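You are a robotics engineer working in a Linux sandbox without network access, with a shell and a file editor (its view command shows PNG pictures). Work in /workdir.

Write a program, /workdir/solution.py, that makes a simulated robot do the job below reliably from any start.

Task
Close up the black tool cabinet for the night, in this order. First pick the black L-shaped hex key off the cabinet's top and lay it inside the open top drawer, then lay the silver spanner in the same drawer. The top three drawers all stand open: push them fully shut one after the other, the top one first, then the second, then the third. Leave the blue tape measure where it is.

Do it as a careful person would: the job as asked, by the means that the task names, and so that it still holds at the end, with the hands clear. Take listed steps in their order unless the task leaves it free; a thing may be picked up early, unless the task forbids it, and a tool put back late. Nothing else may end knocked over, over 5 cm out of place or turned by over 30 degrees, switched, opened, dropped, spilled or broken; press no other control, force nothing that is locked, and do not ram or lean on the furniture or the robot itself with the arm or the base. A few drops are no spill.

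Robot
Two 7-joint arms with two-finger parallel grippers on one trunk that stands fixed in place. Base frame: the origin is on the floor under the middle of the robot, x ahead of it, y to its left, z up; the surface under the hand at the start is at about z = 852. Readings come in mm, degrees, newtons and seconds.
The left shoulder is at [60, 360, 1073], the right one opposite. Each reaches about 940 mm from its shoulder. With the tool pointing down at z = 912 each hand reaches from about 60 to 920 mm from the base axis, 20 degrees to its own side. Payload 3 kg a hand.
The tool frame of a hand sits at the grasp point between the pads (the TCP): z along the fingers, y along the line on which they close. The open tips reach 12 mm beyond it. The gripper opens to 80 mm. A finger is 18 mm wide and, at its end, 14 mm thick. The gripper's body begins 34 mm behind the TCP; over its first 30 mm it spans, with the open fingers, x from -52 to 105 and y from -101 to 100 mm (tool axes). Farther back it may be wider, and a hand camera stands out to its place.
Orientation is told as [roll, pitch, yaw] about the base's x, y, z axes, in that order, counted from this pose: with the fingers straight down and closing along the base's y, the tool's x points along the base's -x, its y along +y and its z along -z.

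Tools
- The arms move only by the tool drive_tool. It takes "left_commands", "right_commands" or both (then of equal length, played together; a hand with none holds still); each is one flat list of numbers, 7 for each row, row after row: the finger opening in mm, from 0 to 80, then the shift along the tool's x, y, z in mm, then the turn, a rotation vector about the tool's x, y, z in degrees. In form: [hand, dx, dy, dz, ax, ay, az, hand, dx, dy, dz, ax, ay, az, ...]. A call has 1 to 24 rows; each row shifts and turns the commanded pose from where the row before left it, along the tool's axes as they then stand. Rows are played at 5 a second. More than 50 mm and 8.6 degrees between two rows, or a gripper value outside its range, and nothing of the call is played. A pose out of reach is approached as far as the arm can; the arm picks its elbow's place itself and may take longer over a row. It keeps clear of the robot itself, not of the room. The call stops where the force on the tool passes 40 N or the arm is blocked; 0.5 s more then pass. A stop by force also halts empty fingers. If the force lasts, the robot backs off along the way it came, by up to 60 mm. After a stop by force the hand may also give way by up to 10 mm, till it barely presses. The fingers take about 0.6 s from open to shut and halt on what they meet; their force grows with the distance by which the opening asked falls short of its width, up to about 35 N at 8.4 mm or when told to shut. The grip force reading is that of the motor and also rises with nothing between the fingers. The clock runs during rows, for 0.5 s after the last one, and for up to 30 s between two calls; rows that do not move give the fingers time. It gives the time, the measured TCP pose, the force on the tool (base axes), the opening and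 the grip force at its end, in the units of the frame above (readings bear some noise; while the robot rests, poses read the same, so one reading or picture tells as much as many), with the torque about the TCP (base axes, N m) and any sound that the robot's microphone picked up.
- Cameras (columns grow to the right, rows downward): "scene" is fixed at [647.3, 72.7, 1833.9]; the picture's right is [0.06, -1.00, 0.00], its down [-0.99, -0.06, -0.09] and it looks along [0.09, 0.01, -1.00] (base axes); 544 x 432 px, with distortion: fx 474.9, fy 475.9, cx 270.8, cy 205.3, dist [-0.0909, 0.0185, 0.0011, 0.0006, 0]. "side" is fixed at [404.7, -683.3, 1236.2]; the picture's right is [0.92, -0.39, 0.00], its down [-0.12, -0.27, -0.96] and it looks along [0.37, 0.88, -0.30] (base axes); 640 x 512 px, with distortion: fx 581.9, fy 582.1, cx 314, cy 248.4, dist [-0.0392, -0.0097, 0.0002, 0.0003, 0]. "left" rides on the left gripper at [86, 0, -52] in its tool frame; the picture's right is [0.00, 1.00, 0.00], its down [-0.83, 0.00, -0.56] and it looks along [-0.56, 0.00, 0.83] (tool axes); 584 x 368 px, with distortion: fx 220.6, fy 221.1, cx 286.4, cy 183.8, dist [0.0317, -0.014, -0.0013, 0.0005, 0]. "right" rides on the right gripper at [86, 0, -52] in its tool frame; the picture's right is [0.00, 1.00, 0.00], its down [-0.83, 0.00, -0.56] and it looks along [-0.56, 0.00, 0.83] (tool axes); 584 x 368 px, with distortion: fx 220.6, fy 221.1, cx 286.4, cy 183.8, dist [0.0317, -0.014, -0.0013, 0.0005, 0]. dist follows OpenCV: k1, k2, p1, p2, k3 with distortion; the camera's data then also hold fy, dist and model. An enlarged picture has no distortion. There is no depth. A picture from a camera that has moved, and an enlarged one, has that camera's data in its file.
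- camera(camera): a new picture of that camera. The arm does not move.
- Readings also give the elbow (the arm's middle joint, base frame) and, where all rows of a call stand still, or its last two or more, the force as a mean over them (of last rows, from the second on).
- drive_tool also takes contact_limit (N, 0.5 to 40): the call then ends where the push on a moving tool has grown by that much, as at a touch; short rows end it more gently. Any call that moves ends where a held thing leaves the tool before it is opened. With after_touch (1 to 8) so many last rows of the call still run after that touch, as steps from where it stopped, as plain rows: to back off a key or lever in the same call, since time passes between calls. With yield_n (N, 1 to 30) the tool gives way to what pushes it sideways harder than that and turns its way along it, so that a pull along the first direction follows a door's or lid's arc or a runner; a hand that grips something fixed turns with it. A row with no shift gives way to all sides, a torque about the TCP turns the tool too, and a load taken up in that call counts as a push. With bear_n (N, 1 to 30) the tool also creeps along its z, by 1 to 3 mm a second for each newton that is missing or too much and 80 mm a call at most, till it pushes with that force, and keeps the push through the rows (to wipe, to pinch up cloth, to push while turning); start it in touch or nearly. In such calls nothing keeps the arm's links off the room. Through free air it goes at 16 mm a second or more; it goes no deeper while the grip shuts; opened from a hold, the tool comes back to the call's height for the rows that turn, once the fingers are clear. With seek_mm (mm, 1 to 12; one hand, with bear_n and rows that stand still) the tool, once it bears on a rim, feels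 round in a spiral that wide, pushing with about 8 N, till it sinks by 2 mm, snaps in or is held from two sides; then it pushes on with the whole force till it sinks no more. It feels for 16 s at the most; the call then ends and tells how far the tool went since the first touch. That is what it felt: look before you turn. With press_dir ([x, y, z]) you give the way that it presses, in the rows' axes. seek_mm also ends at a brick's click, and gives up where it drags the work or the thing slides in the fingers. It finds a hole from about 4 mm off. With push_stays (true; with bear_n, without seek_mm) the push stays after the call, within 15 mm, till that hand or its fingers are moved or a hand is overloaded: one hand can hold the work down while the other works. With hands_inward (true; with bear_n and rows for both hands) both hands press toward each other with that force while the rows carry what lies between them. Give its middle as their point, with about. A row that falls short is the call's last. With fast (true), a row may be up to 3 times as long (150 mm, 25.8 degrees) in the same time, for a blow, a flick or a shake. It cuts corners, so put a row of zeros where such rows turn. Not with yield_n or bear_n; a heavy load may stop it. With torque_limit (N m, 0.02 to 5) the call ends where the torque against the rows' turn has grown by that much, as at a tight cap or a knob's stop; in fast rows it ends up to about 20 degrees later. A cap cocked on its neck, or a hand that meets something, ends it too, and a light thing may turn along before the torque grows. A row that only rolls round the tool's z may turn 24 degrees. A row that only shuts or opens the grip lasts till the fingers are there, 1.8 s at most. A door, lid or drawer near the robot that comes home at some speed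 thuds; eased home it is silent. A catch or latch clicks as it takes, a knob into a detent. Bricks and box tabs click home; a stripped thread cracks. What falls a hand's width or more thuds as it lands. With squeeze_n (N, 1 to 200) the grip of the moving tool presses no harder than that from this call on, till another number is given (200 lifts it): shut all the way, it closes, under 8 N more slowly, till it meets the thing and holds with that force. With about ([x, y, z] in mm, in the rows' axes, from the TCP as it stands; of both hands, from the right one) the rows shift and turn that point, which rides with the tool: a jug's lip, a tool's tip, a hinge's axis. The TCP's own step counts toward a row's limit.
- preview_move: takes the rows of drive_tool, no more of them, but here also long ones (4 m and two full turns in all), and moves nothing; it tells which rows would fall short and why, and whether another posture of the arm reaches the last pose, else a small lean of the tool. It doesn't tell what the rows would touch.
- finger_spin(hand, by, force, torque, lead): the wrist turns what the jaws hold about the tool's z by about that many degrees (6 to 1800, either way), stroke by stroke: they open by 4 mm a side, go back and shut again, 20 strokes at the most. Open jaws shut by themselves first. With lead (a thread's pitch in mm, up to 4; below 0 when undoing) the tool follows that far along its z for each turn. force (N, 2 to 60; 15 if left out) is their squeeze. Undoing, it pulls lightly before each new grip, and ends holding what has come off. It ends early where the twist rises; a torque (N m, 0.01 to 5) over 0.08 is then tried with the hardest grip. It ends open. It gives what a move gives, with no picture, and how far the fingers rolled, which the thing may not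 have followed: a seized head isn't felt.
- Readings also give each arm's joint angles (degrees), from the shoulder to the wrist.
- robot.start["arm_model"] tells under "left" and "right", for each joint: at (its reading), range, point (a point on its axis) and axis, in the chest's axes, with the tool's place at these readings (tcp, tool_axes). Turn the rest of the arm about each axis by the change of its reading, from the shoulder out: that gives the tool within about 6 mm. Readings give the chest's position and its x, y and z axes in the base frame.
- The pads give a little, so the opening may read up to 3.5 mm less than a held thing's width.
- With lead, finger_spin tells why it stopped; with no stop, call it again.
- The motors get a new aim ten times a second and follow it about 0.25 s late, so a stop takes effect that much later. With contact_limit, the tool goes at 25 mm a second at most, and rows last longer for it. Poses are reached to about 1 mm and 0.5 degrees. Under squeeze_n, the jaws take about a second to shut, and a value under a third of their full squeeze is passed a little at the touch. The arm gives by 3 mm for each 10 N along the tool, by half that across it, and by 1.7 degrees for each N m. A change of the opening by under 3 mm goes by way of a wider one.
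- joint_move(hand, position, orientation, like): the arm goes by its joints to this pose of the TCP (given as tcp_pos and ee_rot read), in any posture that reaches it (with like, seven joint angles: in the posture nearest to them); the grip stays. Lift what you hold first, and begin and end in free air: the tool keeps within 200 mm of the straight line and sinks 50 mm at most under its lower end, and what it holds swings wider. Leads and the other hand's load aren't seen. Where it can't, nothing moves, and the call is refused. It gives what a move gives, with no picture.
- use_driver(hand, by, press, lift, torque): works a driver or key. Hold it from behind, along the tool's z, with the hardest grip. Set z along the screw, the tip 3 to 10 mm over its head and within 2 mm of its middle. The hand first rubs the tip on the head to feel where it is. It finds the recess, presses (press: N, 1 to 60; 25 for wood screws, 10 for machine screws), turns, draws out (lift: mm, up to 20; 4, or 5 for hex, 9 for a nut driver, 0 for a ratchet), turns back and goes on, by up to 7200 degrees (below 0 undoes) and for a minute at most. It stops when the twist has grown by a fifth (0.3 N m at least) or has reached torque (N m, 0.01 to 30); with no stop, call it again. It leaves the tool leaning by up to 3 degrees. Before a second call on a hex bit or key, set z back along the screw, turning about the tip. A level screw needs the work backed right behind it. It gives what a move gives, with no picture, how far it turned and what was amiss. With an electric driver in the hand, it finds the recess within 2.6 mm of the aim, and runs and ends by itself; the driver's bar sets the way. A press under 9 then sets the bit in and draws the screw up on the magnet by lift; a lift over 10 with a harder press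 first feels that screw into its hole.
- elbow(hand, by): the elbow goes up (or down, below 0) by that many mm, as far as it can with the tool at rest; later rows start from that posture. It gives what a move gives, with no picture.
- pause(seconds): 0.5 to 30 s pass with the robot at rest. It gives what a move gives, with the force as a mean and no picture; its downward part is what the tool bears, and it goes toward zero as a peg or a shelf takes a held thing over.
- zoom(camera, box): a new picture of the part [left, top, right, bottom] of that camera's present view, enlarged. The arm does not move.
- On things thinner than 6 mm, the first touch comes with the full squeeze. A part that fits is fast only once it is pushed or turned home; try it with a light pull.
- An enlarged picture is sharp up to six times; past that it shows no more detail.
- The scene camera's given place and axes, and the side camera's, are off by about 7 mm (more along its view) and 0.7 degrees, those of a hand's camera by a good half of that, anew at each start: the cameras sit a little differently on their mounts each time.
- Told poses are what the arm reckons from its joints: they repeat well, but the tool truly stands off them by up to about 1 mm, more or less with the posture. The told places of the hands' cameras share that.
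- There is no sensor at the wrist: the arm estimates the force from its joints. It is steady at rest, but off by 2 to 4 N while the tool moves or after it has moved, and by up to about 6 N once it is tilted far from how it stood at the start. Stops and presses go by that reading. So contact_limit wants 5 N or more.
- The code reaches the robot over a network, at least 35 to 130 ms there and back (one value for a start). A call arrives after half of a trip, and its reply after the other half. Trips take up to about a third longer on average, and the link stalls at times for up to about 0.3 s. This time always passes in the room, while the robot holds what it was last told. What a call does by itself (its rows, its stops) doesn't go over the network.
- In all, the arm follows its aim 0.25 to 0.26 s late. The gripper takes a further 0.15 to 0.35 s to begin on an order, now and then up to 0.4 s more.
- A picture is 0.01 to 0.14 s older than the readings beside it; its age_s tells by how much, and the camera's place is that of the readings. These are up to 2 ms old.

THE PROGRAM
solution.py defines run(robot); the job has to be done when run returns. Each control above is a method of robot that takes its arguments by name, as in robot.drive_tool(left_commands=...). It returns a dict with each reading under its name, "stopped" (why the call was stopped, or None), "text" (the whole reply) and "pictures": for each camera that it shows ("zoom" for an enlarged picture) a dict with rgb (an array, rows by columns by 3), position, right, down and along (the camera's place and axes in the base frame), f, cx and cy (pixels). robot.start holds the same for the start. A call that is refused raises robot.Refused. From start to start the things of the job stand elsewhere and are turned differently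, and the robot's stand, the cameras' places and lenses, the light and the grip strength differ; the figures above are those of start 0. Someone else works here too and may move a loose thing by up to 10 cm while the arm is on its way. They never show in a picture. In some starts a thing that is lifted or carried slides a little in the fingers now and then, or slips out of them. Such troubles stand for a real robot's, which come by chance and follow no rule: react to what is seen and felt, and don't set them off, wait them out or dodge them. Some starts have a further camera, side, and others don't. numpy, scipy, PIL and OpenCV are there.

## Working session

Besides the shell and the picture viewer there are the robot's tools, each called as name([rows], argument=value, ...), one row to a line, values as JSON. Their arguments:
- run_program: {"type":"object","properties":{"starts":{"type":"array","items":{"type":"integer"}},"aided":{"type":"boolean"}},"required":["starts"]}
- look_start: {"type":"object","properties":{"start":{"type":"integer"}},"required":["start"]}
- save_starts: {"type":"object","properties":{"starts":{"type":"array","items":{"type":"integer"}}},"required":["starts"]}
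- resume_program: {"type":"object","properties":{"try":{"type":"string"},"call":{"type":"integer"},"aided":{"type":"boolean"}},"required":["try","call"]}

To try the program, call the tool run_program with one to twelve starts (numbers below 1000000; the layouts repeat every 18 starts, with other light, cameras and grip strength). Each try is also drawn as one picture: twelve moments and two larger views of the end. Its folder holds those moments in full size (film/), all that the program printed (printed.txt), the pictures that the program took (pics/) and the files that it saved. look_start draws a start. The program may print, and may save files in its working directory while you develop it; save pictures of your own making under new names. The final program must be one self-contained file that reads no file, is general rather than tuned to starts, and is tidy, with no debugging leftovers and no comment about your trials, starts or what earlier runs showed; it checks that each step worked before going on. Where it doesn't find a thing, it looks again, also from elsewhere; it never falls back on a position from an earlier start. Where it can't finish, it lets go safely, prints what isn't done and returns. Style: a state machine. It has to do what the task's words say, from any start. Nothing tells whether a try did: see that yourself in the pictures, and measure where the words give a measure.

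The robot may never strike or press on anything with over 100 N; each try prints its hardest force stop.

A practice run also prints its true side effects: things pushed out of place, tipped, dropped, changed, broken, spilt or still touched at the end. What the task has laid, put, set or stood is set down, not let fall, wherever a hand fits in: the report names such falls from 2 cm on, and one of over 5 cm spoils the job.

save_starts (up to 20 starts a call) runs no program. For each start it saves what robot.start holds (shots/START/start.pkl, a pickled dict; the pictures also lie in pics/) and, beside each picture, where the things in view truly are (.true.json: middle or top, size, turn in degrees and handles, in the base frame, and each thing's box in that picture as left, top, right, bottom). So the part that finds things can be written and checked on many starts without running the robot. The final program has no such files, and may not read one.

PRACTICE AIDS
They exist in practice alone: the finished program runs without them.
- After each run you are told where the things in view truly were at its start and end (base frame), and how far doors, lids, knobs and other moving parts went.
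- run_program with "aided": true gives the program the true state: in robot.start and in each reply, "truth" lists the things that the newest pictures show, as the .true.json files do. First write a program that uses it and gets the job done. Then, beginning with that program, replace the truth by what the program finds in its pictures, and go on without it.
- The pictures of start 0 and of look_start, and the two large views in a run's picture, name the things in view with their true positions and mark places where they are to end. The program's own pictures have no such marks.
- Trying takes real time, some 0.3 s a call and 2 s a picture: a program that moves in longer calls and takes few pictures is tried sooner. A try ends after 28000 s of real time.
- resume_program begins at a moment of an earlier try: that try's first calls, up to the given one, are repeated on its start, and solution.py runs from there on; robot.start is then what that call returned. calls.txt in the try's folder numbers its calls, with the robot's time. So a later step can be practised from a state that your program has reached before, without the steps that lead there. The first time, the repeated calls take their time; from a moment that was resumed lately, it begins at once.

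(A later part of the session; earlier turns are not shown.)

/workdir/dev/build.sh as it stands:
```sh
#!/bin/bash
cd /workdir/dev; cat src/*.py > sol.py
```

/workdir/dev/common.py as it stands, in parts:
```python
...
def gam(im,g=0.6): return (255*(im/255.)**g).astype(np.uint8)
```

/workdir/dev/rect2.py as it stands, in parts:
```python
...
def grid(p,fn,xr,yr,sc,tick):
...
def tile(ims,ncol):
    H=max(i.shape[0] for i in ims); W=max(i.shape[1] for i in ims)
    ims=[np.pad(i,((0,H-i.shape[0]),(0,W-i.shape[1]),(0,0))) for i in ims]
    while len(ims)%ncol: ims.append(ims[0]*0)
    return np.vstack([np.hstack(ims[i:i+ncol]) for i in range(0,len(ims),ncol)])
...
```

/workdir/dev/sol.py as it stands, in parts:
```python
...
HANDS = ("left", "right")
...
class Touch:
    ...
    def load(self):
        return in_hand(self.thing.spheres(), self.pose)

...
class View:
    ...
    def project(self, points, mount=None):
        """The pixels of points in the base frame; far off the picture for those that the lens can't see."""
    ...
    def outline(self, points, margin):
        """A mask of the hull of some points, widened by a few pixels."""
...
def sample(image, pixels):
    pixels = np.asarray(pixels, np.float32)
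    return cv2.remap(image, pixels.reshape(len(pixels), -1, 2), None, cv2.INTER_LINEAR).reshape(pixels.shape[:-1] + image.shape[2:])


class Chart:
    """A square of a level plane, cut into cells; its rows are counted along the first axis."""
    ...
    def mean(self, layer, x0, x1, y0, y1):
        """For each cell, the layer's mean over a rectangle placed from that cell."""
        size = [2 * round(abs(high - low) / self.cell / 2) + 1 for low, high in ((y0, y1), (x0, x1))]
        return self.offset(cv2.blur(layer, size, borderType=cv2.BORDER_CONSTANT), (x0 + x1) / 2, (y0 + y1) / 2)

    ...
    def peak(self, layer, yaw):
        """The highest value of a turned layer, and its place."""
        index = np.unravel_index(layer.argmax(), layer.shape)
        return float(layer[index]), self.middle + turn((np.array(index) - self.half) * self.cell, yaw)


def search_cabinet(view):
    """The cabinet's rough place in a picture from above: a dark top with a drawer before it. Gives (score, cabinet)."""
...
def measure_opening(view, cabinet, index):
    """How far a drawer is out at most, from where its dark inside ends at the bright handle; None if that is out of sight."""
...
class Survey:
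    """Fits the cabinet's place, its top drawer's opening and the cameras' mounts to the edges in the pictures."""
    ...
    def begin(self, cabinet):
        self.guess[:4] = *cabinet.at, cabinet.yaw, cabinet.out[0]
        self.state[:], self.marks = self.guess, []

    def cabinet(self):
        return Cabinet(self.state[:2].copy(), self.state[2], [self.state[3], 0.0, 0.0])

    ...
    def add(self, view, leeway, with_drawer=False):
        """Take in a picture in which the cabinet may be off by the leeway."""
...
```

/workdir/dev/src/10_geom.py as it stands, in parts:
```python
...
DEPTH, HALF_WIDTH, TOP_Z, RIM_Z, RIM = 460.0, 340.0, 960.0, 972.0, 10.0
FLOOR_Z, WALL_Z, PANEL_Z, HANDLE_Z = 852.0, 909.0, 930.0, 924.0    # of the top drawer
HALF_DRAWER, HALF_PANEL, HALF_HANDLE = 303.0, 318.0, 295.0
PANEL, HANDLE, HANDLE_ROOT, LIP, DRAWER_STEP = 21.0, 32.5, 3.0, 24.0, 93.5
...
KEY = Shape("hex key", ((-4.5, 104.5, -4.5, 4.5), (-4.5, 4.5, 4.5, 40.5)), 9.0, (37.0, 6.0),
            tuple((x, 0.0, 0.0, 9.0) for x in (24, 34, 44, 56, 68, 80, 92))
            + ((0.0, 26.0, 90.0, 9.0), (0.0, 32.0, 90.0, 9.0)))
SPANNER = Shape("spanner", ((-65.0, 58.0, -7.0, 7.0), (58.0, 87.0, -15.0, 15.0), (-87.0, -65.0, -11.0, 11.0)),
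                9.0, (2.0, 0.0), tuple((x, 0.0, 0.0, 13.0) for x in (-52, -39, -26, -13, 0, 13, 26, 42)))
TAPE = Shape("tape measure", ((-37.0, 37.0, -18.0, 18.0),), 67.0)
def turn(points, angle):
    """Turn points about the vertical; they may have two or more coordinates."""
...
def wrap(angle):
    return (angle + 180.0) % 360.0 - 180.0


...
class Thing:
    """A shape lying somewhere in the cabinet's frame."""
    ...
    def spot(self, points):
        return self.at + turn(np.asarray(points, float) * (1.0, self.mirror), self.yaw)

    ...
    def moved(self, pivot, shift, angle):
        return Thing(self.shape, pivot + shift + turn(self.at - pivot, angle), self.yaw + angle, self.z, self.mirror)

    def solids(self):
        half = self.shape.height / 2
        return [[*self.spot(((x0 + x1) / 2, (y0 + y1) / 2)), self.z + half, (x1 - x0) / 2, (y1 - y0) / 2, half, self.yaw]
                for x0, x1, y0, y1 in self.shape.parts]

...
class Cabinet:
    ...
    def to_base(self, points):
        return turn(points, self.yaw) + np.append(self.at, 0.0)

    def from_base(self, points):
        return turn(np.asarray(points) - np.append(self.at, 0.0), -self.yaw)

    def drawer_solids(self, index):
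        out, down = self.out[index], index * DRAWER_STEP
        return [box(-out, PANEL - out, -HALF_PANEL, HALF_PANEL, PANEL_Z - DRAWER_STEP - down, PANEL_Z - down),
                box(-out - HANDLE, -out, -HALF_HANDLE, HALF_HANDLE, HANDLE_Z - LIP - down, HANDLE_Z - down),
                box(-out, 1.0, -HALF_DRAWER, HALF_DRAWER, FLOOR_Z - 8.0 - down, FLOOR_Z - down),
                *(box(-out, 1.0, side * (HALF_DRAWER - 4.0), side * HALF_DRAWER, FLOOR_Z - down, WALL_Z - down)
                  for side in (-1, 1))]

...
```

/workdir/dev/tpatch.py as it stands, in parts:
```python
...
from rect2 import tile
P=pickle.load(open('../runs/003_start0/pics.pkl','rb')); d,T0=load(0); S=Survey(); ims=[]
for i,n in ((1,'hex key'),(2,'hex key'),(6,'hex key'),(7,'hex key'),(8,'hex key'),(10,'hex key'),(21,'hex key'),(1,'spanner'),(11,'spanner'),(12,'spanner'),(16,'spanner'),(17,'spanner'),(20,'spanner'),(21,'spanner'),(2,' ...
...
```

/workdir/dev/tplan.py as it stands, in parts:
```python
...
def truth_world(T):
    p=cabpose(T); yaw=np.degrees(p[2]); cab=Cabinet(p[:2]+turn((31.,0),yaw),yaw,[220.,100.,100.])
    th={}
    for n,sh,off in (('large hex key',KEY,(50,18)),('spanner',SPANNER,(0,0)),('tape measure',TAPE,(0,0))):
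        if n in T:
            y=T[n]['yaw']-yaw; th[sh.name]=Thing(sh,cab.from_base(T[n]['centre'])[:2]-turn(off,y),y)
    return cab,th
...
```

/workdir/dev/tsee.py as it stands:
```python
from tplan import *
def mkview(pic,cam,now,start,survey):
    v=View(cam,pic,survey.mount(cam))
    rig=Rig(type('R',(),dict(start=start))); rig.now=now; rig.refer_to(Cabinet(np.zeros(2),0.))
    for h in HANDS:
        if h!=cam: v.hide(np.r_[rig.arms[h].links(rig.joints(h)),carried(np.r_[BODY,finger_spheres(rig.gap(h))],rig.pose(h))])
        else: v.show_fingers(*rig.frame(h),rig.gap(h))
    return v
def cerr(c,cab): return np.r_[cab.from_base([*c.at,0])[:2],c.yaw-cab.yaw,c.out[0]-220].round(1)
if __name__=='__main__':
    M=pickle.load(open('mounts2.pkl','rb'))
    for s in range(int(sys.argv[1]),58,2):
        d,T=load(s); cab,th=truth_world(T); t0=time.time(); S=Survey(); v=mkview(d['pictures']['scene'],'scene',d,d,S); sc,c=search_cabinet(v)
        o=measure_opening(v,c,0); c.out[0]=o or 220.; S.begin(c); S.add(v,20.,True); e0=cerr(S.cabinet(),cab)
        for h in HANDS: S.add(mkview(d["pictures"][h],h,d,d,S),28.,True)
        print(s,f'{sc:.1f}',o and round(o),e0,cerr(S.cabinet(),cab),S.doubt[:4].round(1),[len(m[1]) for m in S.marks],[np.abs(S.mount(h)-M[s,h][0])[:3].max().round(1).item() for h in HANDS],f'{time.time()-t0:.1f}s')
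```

View /workdir/dev/m1.png

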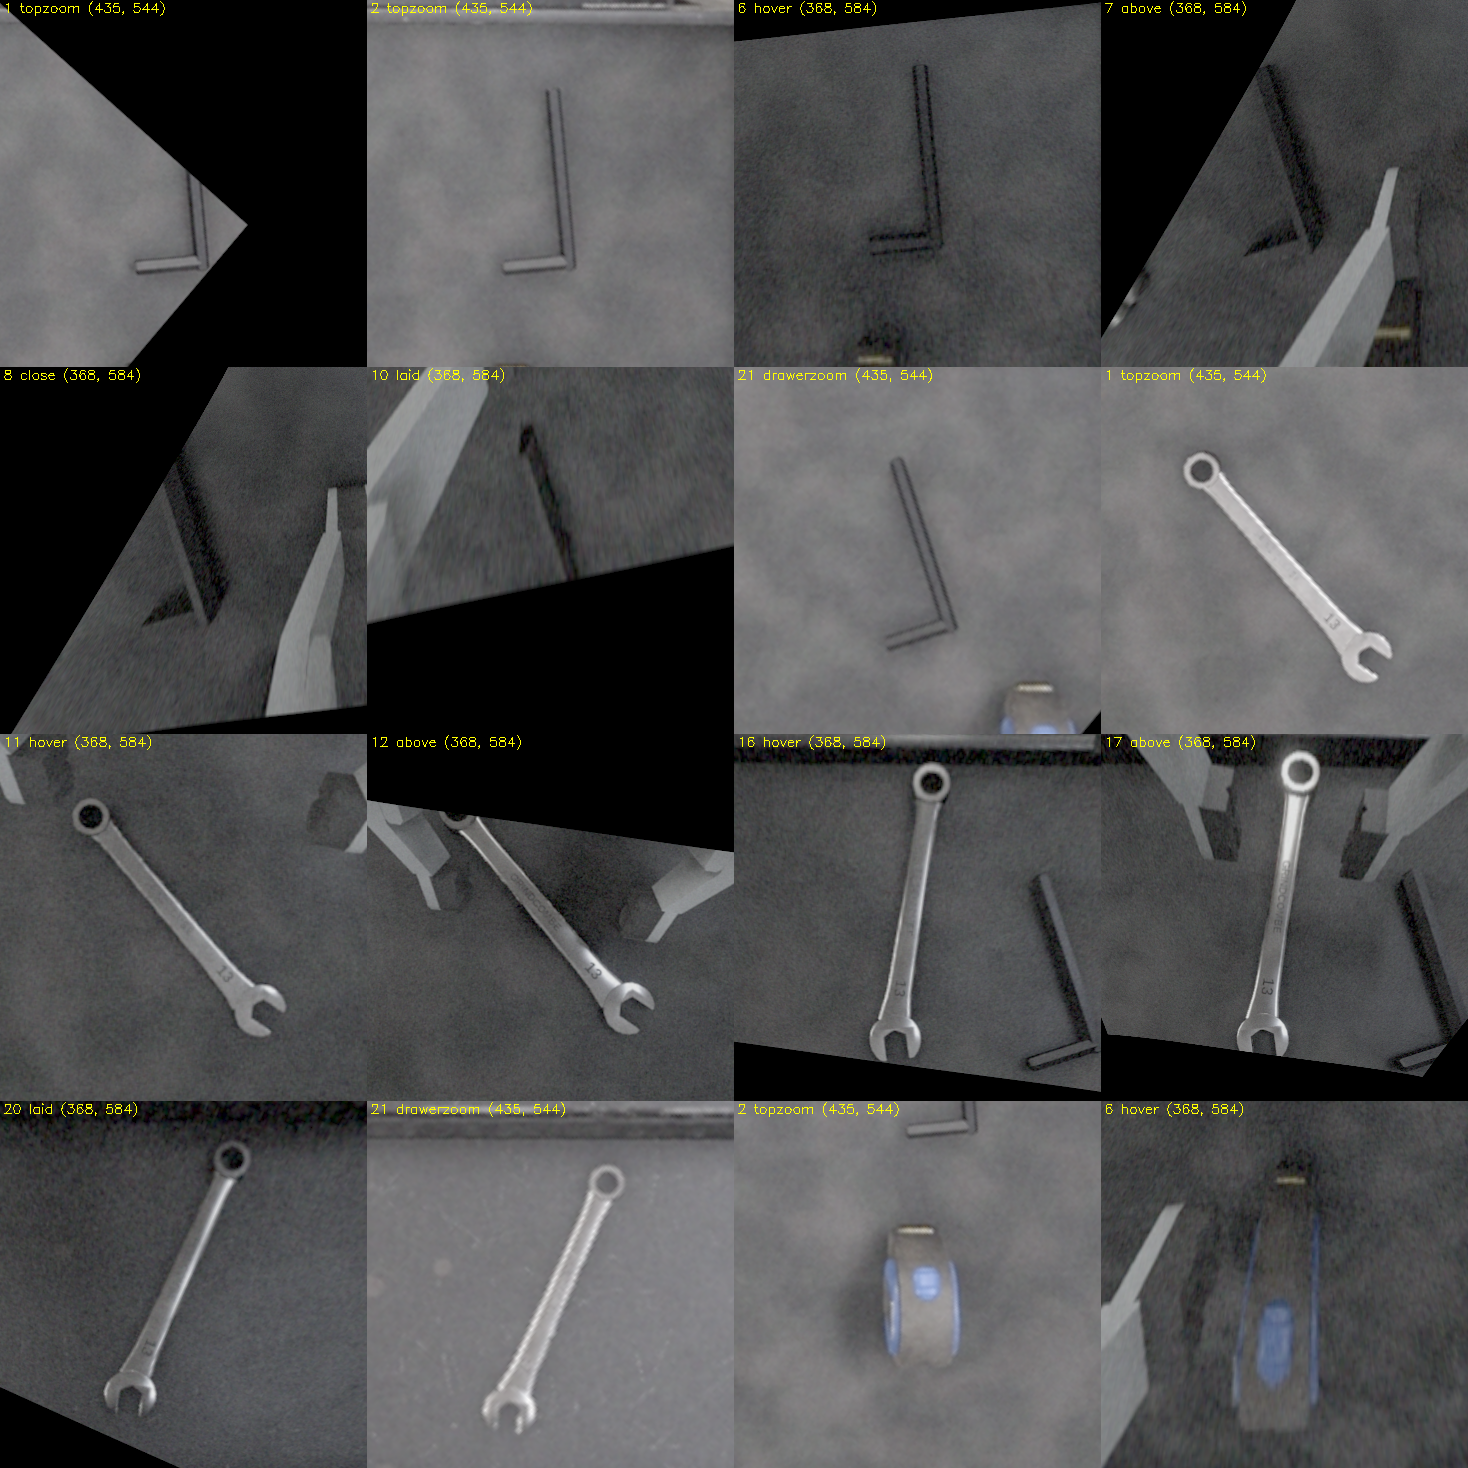

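```bash
cd /workdir/dev; cat > src/34_things.py <<'E'
class Stencil:
    """How a flat thing looks from above: strokes (x0, y0, x1, y1, radius) less holes, brighter or darker than the ground."""

    def __init__(self, shape, strokes, holes, tone, mirrors, least):
        self.shape, self.tone, self.mirrors, self.least = shape, tone, mirrors, least
        points = np.stack(np.meshgrid(np.arange(-100.0, 115.0), np.arange(-50.0, 51.0)), axis=-1).reshape(-1, 2)
        distances = np.array([self.distance(points, stroke) for stroke in strokes])
        outside = np.max([distances.min(axis=0), *(-self.distance(points, hole) for hole in holes)], axis=0)
        near = outside < 6.0
        self.points, self.zones, self.inside = points[near], distances.argmin(axis=0)[near], outside[near] < 0.0
        self.weights = np.where(self.inside, 1.0 / self.inside.sum(), -1.0 / (~self.inside).sum())

    @staticmethod
    def distance(points, stroke):
        offsets, run = points - stroke[:2], np.subtract(stroke[2:4], stroke[:2])
        share = np.clip(offsets @ run / max(run @ run, 1.0), 0.0, 1.0)
        return np.linalg.norm(offsets - share[:, None] * run, axis=1) - stroke[4]

    def candidates(self, chart, layer, z):
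        """The few places where the stencil fits best on a coarse grid."""
        coarse, half, found = cv2.pyrDown(layer), 50, []
        for mirror, yaw in itertools.product(self.mirrors, np.arange(0.0, 360.0, 5.0)):
            cells = np.round(turn((self.points - self.shape.balance) * (1.0, mirror), yaw) / (2.0 * chart.cell)).astype(int) + half
            kernel = np.zeros((2 * half + 1, 2 * half + 1), np.float32)
            np.add.at(kernel, tuple(cells.T), self.weights)
            fit = cv2.filter2D(coarse, -1, kernel, borderType=cv2.BORDER_CONSTANT)
            row, column = np.unravel_index(fit.argmax(), fit.shape)
            at = chart.places[2 * row, 2 * column] - turn(np.multiply(self.shape.balance, (1.0, mirror)), yaw)
            found.append(Thing(self.shape, at, yaw, z, mirror, float(fit.max())))
        best = []
        for thing in sorted(found, key=lambda each: -each.score):
            if len(best) < 5 and all(thing.apart(other) > 20.0 for other in best):
                best.append(thing)
        return best

    def settle(self, chart, layer, known, thing):
        """Fit a candidate closely, and score it by the contrast of the strokes in sight, the faintest above all."""
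        def values(image, change):
            there = thing.moved(thing.middle, change[:2], change[2])
            return sample(image, ((there.spot(self.points) - chart.places[0, 0]) / chart.cell)[None, :, ::-1])[0]

        change = minimize(lambda each: -values(layer, each) @ self.weights, np.zeros(3), method="Nelder-Mead",
                          options={"initial_simplex": np.r_[[[-0.5] * 3], 2.0 * np.eye(3)], "xatol": 0.1, "fatol": 1.0}).x
        tones, seen, contrasts = values(layer, change), values(known, change) > 0.9, []
        for zone in range(self.zones.max() + 1):
            body, ground = (self.zones == zone) & self.inside, (self.zones == zone) & ~self.inside
            if seen[body].mean() > 0.4 and seen[ground].mean() > 0.25:
                contrasts.append(tones[body & seen].mean() - tones[ground & seen].mean())
        settled = thing.moved(thing.middle, change[:2], change[2])
        whole = len(contrasts) / (self.zones.max() + 1)
        settled.score = whole * (min(contrasts) + np.mean(contrasts)) / (2.0 * self.least) if whole > 0.6 else 0.0
        return settled

    def find(self, view, cabinet, z, middle, reach, expected=None):
        """The best match on a surface round a place; a score of 1 is just credible."""
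        chart = Chart(middle, reach, 1.0)
        points = chart.points(z + 5.0)
        pixels = view.project(cabinet.to_base(points))
        known = ((sample(view.free, pixels) > 0.99) & cabinet.shows(points, cabinet.from_base(view.position))).astype(np.float32)
        if known.sum() < 2000.0:
            return None
        light = np.log(sample(cv2.GaussianBlur(view.grey, (0, 0), 0.7), pixels) + 6.0)
        filled = np.where(known > 0.0, light, cv2.blur(light * known, (61, 61)) / (cv2.blur(known, (61, 61)) + 1e-3))
        ground = cv2.medianBlur(np.clip(60.0 * (filled - 1.5), 0.0, 255.0).astype(np.uint8), 51 if self.tone > 0 else 27) / 60.0 + 1.5
        layer = (np.clip(self.tone * (light - ground), 0.0, 0.7 if self.tone > 0 else 0.4) * known).astype(np.float32)
        return max((self.settle(chart, layer, known, thing) for thing in ([expected] if expected else self.candidates(chart, layer, z))),
                   key=lambda thing: thing.score)


STENCILS = {
    KEY: Stencil(KEY, ((0, 0, 50, 0, 4.6), (50, 0, 100, 0, 4.6), (0, 8, 0, 36, 4.6)), (), -1.0, (1.0, -1.0), 0.05),
    SPANNER: Stencil(SPANNER, ((-76, 0, -76, 0, 11.0), (-64, 0, -4, 0, 5.8), (-4, 0, 56, 0, 6.8), (73, 0, 73, 0, 15.0)),
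                     ((-76, 0, -76, 0, 6.3), (77, 0, 95, 0, 6.5)), 1.0, (1.0,), 0.15)}


def find_tape(view, cabinet):
    """The tape measure on the cabinet's top, by its blue side discs and button."""
    colours, chart = np.log(cv2.GaussianBlur(view.rgb, (0, 0), 0.8) + 12.0), Chart((DEPTH / 2, 0.0), HALF_WIDTH, 3.0)
    blue = colours[..., 2] - (colours[..., 0] + colours[..., 1]) / 2
    pixels = view.project(cabinet.to_base(chart.points(TOP_Z + 45.0)))
    known = (sample(view.free, pixels) > 0.99) & (np.abs(chart.places[..., 0] - DEPTH / 2) < DEPTH / 2)
    if known.sum() < 300:
        return None
    blue = (np.clip((blue - np.median(sample(blue, pixels)[known]) - 0.12) / 0.2, 0.0, 1.0) * view.free).astype(np.float32)
    mass, at = chart.peak(cv2.blur(sample(blue, pixels) * known, (19, 19)), 0.0)
    if mass < 0.03:
        return None
    eye = cabinet.from_base(view.position)

    def arc(radius, y, first, last):
        return [(radius * np.cos(angle), y, 33.0 + radius * np.sin(angle)) for angle in np.radians(np.arange(first, last + 1.0, 15.0))]

    def fit(places, yaw):
        side = np.sign(turn(eye[:2] - places.mean(axis=0), -yaw)[1])
        groups = ((1.0, arc(21.0, 16.5 * side, 0.0, 345.0)), (0.4, arc(24.0, -16.0 * side, 45.0, 135.0)),
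                  (0.6, [(x, y, 66.0) for x in (-19.0, -14.0, -9.0) for y in (-4.0, 4.0)]),
                  (-0.6, arc(33.0, 0.0, 15.0, 75.0)), (-1.0, arc(30.0, 16.0 * side, 0.0, 345.0)))
        total = 0.0
        for weight, points in groups:
            spots = np.c_[places, np.full(len(places), TOP_Z)][:, None] + turn(points, yaw)
            total = total + weight * sample(blue, view.project(cabinet.to_base(spots))).mean(axis=1)
        return Thing(TAPE, places[total.argmax()], yaw, score=float(total.max()) / 0.5)

    tape = Thing(TAPE, at, 0.0)
    for reach, cell, angles in ((40.0, 4.0, np.arange(0.0, 360.0, 15.0)), (5.0, 1.0, np.arange(-12.0, 13.0, 4.0))):
        places = Chart(tape.at, reach, cell).places.reshape(-1, 2)
        tape = max((fit(places, tape.yaw + angle) for angle in angles), key=lambda each: each.score)
    return tape


E
python3 - <<'E'
p='src/10_geom.py'; s=open(p).read()
s=s.replace('''    def solids(self):
        half = self.shape.height / 2''','''    def apart(self, other):
        """How far the same thing has gone between two sightings, at the end that went farthest."""
        ends = [(x, y) for x0, x1, y0, y1 in self.shape.parts for x, y in ((x0, y0), (x1, y1))]
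        return float(np.hypot(np.linalg.norm(self.spot(ends) - other.spot(ends), axis=1).max(), self.z - other.z))

    def corners(self):
        return np.array([(*self.spot((x, y)), z) for x0, x1, y0, y1 in self.shape.parts
                         for x in (x0, x1) for y in (y0, y1) for z in (self.z, self.z + self.shape.height)])

    def solids(self):
        half = self.shape.height / 2''')
s=s.replace('''    def drawer_solids(self, index):''','''    def shows(self, points, eye):
        """Which points just over the top, or over the top drawer's floor, lie in plain sight of an eye."""
        def within(z, a0, a1, half):
            crossing = points + (eye - points) * (z - points[..., 2:]) / (eye[2] - points[..., 2:])
            return (crossing[..., 0] > a0 + 2.0) & (crossing[..., 0] < a1 - 2.0) & (np.abs(crossing[..., 1]) < half - 2.0)

        if points[..., 2].min() > TOP_Z:
            return np.all([within(z, RIM, DEPTH - RIM, HALF_WIDTH - RIM) for z in (TOP_Z, RIM_Z)], axis=0)
        return (np.all([within(z, PANEL - self.out[0], DEPTH, HALF_DRAWER - 4.0) for z in (FLOOR_Z, PANEL_Z)], axis=0)
                & np.all([within(z, -np.inf, 0.0, np.inf) for z in (PANEL_Z, RIM_Z)], axis=0))

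    def drawer_solids(self, index):''')
open(p,'w').write(s)
E
./build.sh
cat > tfind.py <<'E'
from tsee import *
def terr(t,th):
    if t is None: return 'None'
    r=th.get(t.shape.name)
    return f"{t.score:.1f} "+(f"[{' '.join(f'{x:.1f}' for x in turn(t.middle-r.middle,-r.yaw))} {wrap(t.yaw-r.yaw):.1f} m{t.mirror:.0f}]" if r else f'@{t.at.round()} {t.yaw:.0f}')
def scan(v,cab,z,mid,reach):
    out=[]; t=find_tape(v,cab); out.append(t)
    if t and t.score>1: v.free*=1-v.outline(cab.to_base(t.corners()),4)
    t=STENCILS[SPANNER].find(v,cab,z,mid,reach); out.append(t)
    if t and t.score>1:
        for k in range(3): v.free*=1-v.outline(cab.to_base(t.corners()[8*k:8*k+8]),3)
    out.append(STENCILS[KEY].find(v,cab,z,mid,reach)); return out
if __name__=='__main__':
    for s in range(int(sys.argv[1]),58,2):
        d,T=load(s); cab,th=truth_world(T); S=Survey(); v=mkview(d['pictures']['scene'],'scene',d,d,S); sc,c=search_cabinet(v)
        o=measure_opening(v,c,0); c.out[0]=o or 220.; S.begin(c); S.add(v,20.,True); t0=time.time()
        r=scan(v,S.cabinet(),TOP_Z,(230,0),340)
        print(s,' | '.join(terr(t,th) for t in r),f'{time.time()-t0:.1f}s')
E
(python3 tfind.py 0 > /tmp/o0.txt &  python3 tfind.py 1 > /tmp/o1.txt; wait); sort -n /tmp/o0.txt /tmp/o1.txt
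```

```text
0 2.1 [9.1 -0.3 -173.0 m1] | 2.7 [-0.8 1.2 0.1 m1] | 2.6 [-1.4 2.7 0.4 m1] 1.3s
1 2.1 @[241. -79.] -8 | 2.8 [4.3 2.5 -0.3 m1] | 3.6 [0.8 0.2 -0.2 m1] 1.3s
2 2.1 @[254. 124.] 79 | 2.6 [-0.2 -0.5 -0.2 m1] | 3.2 [-0.7 -2.6 -0.6 m1] 1.3s
3 2.1 @[284.  42.] 79 | 2.6 [1.9 -0.3 0.5 m1] | 4.2 [1.6 2.6 0.1 m1] 1.3s
4 2.3 [8.0 -4.0 -169.0 m1] | 3.0 [0.4 -0.0 -0.2 m1] | 3.6 [-0.5 4.3 0.1 m1] 1.2s
5 2.3 [9.1 -0.7 173.0 m1] | 2.5 [-1.1 -2.9 -0.3 m1] | 3.8 [-5.9 -4.1 0.2 m1] 1.1s
6 1.9 @[304.  51.] 4 | 3.0 [0.5 -0.8 -0.1 m1] | 2.7 [-2.0 1.9 0.9 m1] 1.1s
7 2.2 @[256. 105.] 67 | 3.1 [-2.4 -3.0 0.1 m1] | 3.9 [-0.0 -0.4 -0.2 m1] 1.2s
8 2.3 @[384.  41.] 71 | 3.0 [-1.5 -0.7 -0.3 m1] | 2.9 [1.0 -1.8 -0.4 m1] 1.1s
9 2.3 @[253. -32.] 285 | 2.9 [0.8 -1.5 -0.2 m1] | 5.1 [0.3 -1.9 0.5 m1] 1.2s
10 2.1 @[244. 198.] 4 | 3.0 [1.3 -1.3 -0.4 m1] | 2.4 [0.2 0.9 -0.0 m1] 1.2s
11 2.1 @[276.  50.] -4 | 3.0 [-0.6 -1.4 0.0 m1] | 3.7 [-0.0 2.1 0.4 m1] 1.2s
12 2.0 @[242. -97.] -4 | 2.8 [0.4 1.1 1.0 m1] | 1.8 [6.6 1.8 -0.2 m1] 1.2s
13 2.1 [8.0 -1.0 173.0 m1] | 3.2 [-1.7 -2.1 -0.6 m1] | 4.0 [0.1 1.9 0.9 m1] 1.3s
14 2.1 [8.0 -1.0 -169.0 m1] | 3.2 [1.3 -1.5 0.5 m1] | 1.0 [3.9 -161.0 151.4 m-1] 1.3s
15 2.3 @[253.  22.] 281 | 2.9 [1.3 -2.0 -0.3 m1] | 2.8 [4.7 1.9 0.3 m1] 1.3s
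16 2.1 @[253. 141.] 71 | 3.3 [-1.5 0.3 0.6 m1] | 3.1 [-3.1 -1.3 0.9 m1] 1.2s
17 1.9 @[242. -10.] 7 | 3.1 [-0.2 -0.7 -0.2 m1] | 3.8 [-0.4 1.7 -0.7 m1] 1.2s
18 2.1 [-2.9 9.7 -105.0 m1] | 2.9 [0.5 0.9 -0.0 m1] | 2.2 [60.3 -8.3 -179.9 m1] 1.2s
19 1.8 @[241. -81.] 0 | 2.3 [0.4 0.5 -0.2 m1] | 3.5 [1.6 -1.9 0.4 m1] 1.2s
20 1.9 @[245. 134.] 11 | 3.0 [0.5 -1.4 0.5 m1] | 2.2 [-0.1 -3.0 -0.4 m1] 1.1s
21 1.9 @[274.  52.] 7 | 2.3 [0.3 0.2 0.4 m1] | 4.1 [0.1 3.8 0.0 m1] 1.1s
22 2.0 @[214.  50.] -8 | 2.8 [0.5 -0.3 -0.1 m1] | 3.9 [0.9 1.7 -0.1 m1] 1.0s
23 2.1 [-0.9 5.3 -97.0 m1] | 2.1 [-2.6 -1.5 0.8 m1] | 2.2 [1.5 -1.2 0.2 m1] 1.0s
24 2.3 [8.1 1.7 173.0 m1] | 3.3 [-0.1 -0.2 0.2 m1] | 2.2 [-4.1 -0.6 2.1 m1] 0.9s
25 1.9 @[242. 116.] 7 | 3.6 [-0.8 -0.2 0.1 m1] | 4.5 [1.7 -1.4 -0.2 m1] 1.0s
26 2.3 @[384.  42.] 79 | 2.6 [-2.2 -1.4 -0.1 m1] | 2.3 [0.4 -2.5 -0.4 m1] 0.9s
27 2.2 @[253. -32.] 281 | 2.7 [0.3 -1.8 -0.4 m1] | 5.4 [1.2 -2.4 0.2 m1] 0.9s
28 2.2 [9.0 -8.0 -176.0 m1] | 3.3 [-4.8 -0.2 -0.3 m1] | 2.9 [-1.7 -5.5 -0.0 m1] 1.2s
29 2.0 @[280.  54.] 8 | 2.9 [-2.8 0.4 -0.3 m1] | 4.7 [1.5 0.6 0.2 m1] 1.2s
30 2.3 @[ 241. -100.] 349 | 2.6 [-2.0 0.4 0.9 m1] | 4.2 [2.9 1.9 0.2 m1] 1.2s
31 1.7 @[242. -90.] -4 | 3.0 [0.0 -1.3 -0.9 m1] | 3.9 [0.8 -0.0 0.7 m1] 1.2s
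32 2.1 @[253. 142.] 75 | 3.0 [0.6 1.1 -0.0 m1] | 3.3 [-0.5 1.5 0.6 m1] 1.3s
33 2.3 @[250.  24.] 297 | 2.1 [1.9 -1.7 -0.6 m1] | 4.3 [3.6 0.0 0.5 m1] 1.2s
34 2.3 @[254. 143.] 75 | 3.1 [-0.6 -0.7 1.0 m1] | 2.1 [0.3 -1.0 0.0 m1] 1.2s
35 1.9 @[243. -13.] -4 | 3.3 [0.2 -1.4 0.1 m1] | 2.9 [0.2 0.4 0.1 m1] 1.2s
36 2.1 [8.4 -4.5 -173.0 m1] | 2.4 [2.1 4.2 1.3 m1] | 2.1 [-1.9 1.2 1.0 m1] 1.2s
37 2.1 @[245. -76.] 7 | 2.8 [1.9 0.3 0.2 m1] | 3.6 [-1.6 -1.1 0.2 m1] 1.1s
38 2.3 @[244. 130.] 353 | 3.1 [1.3 -0.7 0.7 m1] | 4.0 [4.1 0.1 0.2 m1] 1.1s
39 1.9 @[273.  51.] -4 | 2.7 [0.5 -0.3 0.3 m1] | 3.9 [-0.7 3.5 1.0 m1] 1.1s
40 1.8 [12.0 3.0 176.0 m1] | 2.9 [1.3 -2.1 0.1 m1] | 4.5 [-1.6 3.6 0.7 m1] 1.2s
41 2.4 [-2.9 -9.7 101.0 m1] | 2.2 [3.1 -1.0 -0.6 m1] | 3.6 [-3.5 -1.2 0.2 m1] 1.2s
42 2.1 @[305.  51.] 0 | 3.2 [0.1 -0.7 0.1 m1] | 3.1 [-1.6 1.0 0.4 m1] 1.0s
43 2.0 @[245. 116.] 7 | 2.9 [-2.9 -0.4 0.4 m1] | 3.6 [1.0 0.6 -0.5 m1] 1.1s
44 2.6 @[384.  61.] 285 | 2.6 [0.8 -2.1 -0.6 m1] | 3.9 [3.2 0.6 -0.1 m1] 1.1s
45 1.9 @[242. -40.] -8 | 2.6 [-1.0 -0.8 -0.3 m1] | 4.9 [0.0 -2.7 0.0 m1] 1.0s
46 2.2 @[252. 187.] 75 | 3.2 [-1.2 -0.8 -0.3 m1] | 3.0 [0.6 3.6 0.4 m1] 1.2s
47 2.3 @[278.  50.] -4 | 3.1 [-0.7 -1.4 -0.3 m1] | 3.4 [0.9 1.7 0.4 m1] 1.3s
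48 2.1 [9.0 -2.0 173.0 m1] | 2.9 [2.7 1.2 1.0 m1] | 3.4 [2.9 2.8 -0.2 m1] 1.2s
49 1.7 @[245. -87.] 4 | 3.0 [-2.2 -0.5 -0.6 m1] | 2.8 [0.8 0.1 0.8 m1] 1.2s
50 2.1 [8.0 -1.0 176.0 m1] | 3.2 [0.3 0.9 0.5 m1] | 3.7 [2.8 2.6 0.4 m1] 1.2s
51 2.0 @[241.  17.] 7 | 2.6 [-1.5 -2.1 0.3 m1] | 2.4 [-0.9 -3.0 -2.2 m1] 1.2s
52 2.0 [9.0 -2.0 -173.0 m1] | 3.3 [-1.4 -0.4 0.7 m1] | 3.8 [-3.7 -1.4 0.6 m1] 1.2s
53 2.3 @[242. -12.] 353 | 3.2 [-0.4 -0.3 0.4 m1] | 4.4 [3.2 1.7 0.3 m1] 1.2s
54 1.9 [12.1 -3.3 -180.0 m1] | 2.5 [0.5 1.6 0.3 m1] | 3.5 [0.9 -0.1 -0.7 m1] 1.2s
55 2.4 @[253. -73.] 281 | 2.2 [-2.6 0.6 -0.2 m1] | 3.7 [6.4 -0.8 0.3 m1] 1.3s
56 2.4 [-3.0 8.0 -105.0 m1] | 2.7 [1.3 -0.8 -0.7 m1] | 4.0 [0.4 -1.5 -0.9 m1] 1.1s
57 1.7 @[243.  54.] 176 | 3.2 [0.9 -2.1 0.5 m1] | 3.9 [0.6 1.7 -0.3 m1] 1.3s
```

```bash
cd /workdir/dev; cat > ttape.py <<'E'
from tsee import *
from rect2 import tile
ims=[]
def vert(v,cab,t,y,lab):
    X,Z=np.meshgrid(np.arange(-55,55,.3),np.arange(85,-15,-.3)); P=np.stack([X,X*0+y,Z],-1); P=turn(P,t.yaw)+[*t.at,TOP_Z]
    im=gam(sample(v.rgb,v.project(cab.to_base(P))),.6)[:,:,::-1].copy(); o=im.copy()
    for x in range(-50,51,10): c=int((x+55)/.3); cv2.line(o,(c,0),(c,999),(0,255,255),1); cv2.putText(im,str(x),(c,10),0,.3,(0,255,255))
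    for z in range(-10,81,10): c=int((85-z)/.3); cv2.line(o,(0,c),(999,c),(0,255,255),1); cv2.putText(im,str(z),(0,c),0,.3,(0,255,255))
    cv2.putText(im,lab,(30,325),0,.45,(0,0,255)); return cv2.addWeighted(im,.8,o,.2,0)
def hor(v,cab,t,z,lab):
    X,Y=np.meshgrid(np.arange(-55,55,.3),np.arange(50,-50,-.3)); P=np.stack([X,Y,X*0+z],-1); P=turn(P,t.yaw)+[*t.at,TOP_Z]
    im=gam(sample(v.rgb,v.project(cab.to_base(P))),.6)[:,:,::-1].copy(); o=im.copy()
    for x in range(-50,51,10): c=int((x+55)/.3); cv2.line(o,(c,0),(c,999),(0,255,255),1); cv2.putText(im,str(x),(c,10),0,.3,(0,255,255))
    for z in range(-50,51,10): c=int((50-z)/.3); cv2.line(o,(0,c),(999,c),(0,255,255),1); cv2.putText(im,str(z),(0,c),0,.3,(0,255,255))
    cv2.putText(im,lab,(30,325),0,.45,(0,0,255)); return cv2.addWeighted(im,.8,o,.2,0)
P=pickle.load(open('../runs/003_start0/pics.pkl','rb')); d,T0=load(0); S=Survey(); cab,th=truth_world(T0); t=th['tape measure']; print(T0['tape measure'],t)
for h in HANDS: S.add(mkview(d['pictures'][h],h,d,d,S),28.,True) if 0 else 0
for i in (2,3,4,5,6,11,13,16):
    e=P[i]; v=mkview(e['pic'],e['cam'],e['now'],d,S); eye=turn(cab.from_base(v.position)-[*t.at,TOP_Z],-t.yaw)
    ims+=[vert(v,cab,t,16*np.sign(eye[1]),f'{i} {eye.round()}'),hor(v,cab,t,60,'z60')]
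cv2.imwrite('m1.png',tile(ims,4))
E
python3 ttape.py
```

```text
{'name': 'tape measure', 'centre': [803.0, 371.0, 993.0], 'size': [72.0, 32.0, 67.0], 'yaw': -135.0, 'tilt': 1, 'foot_top_z': [960.0, 1027.0], 'box': [360, 258, 387, 304]} Thing(shape=Shape(name='tape measure', parts=((-37.0, 37.0, -18.0, 18.0),), height=67.0, balance=(0.0, 0.0), holds=()), at=array([251.1195522 , 194.69006709]), yaw=np.float64(-180.0), z=960.0, mirror=1.0, score=0.0)
```

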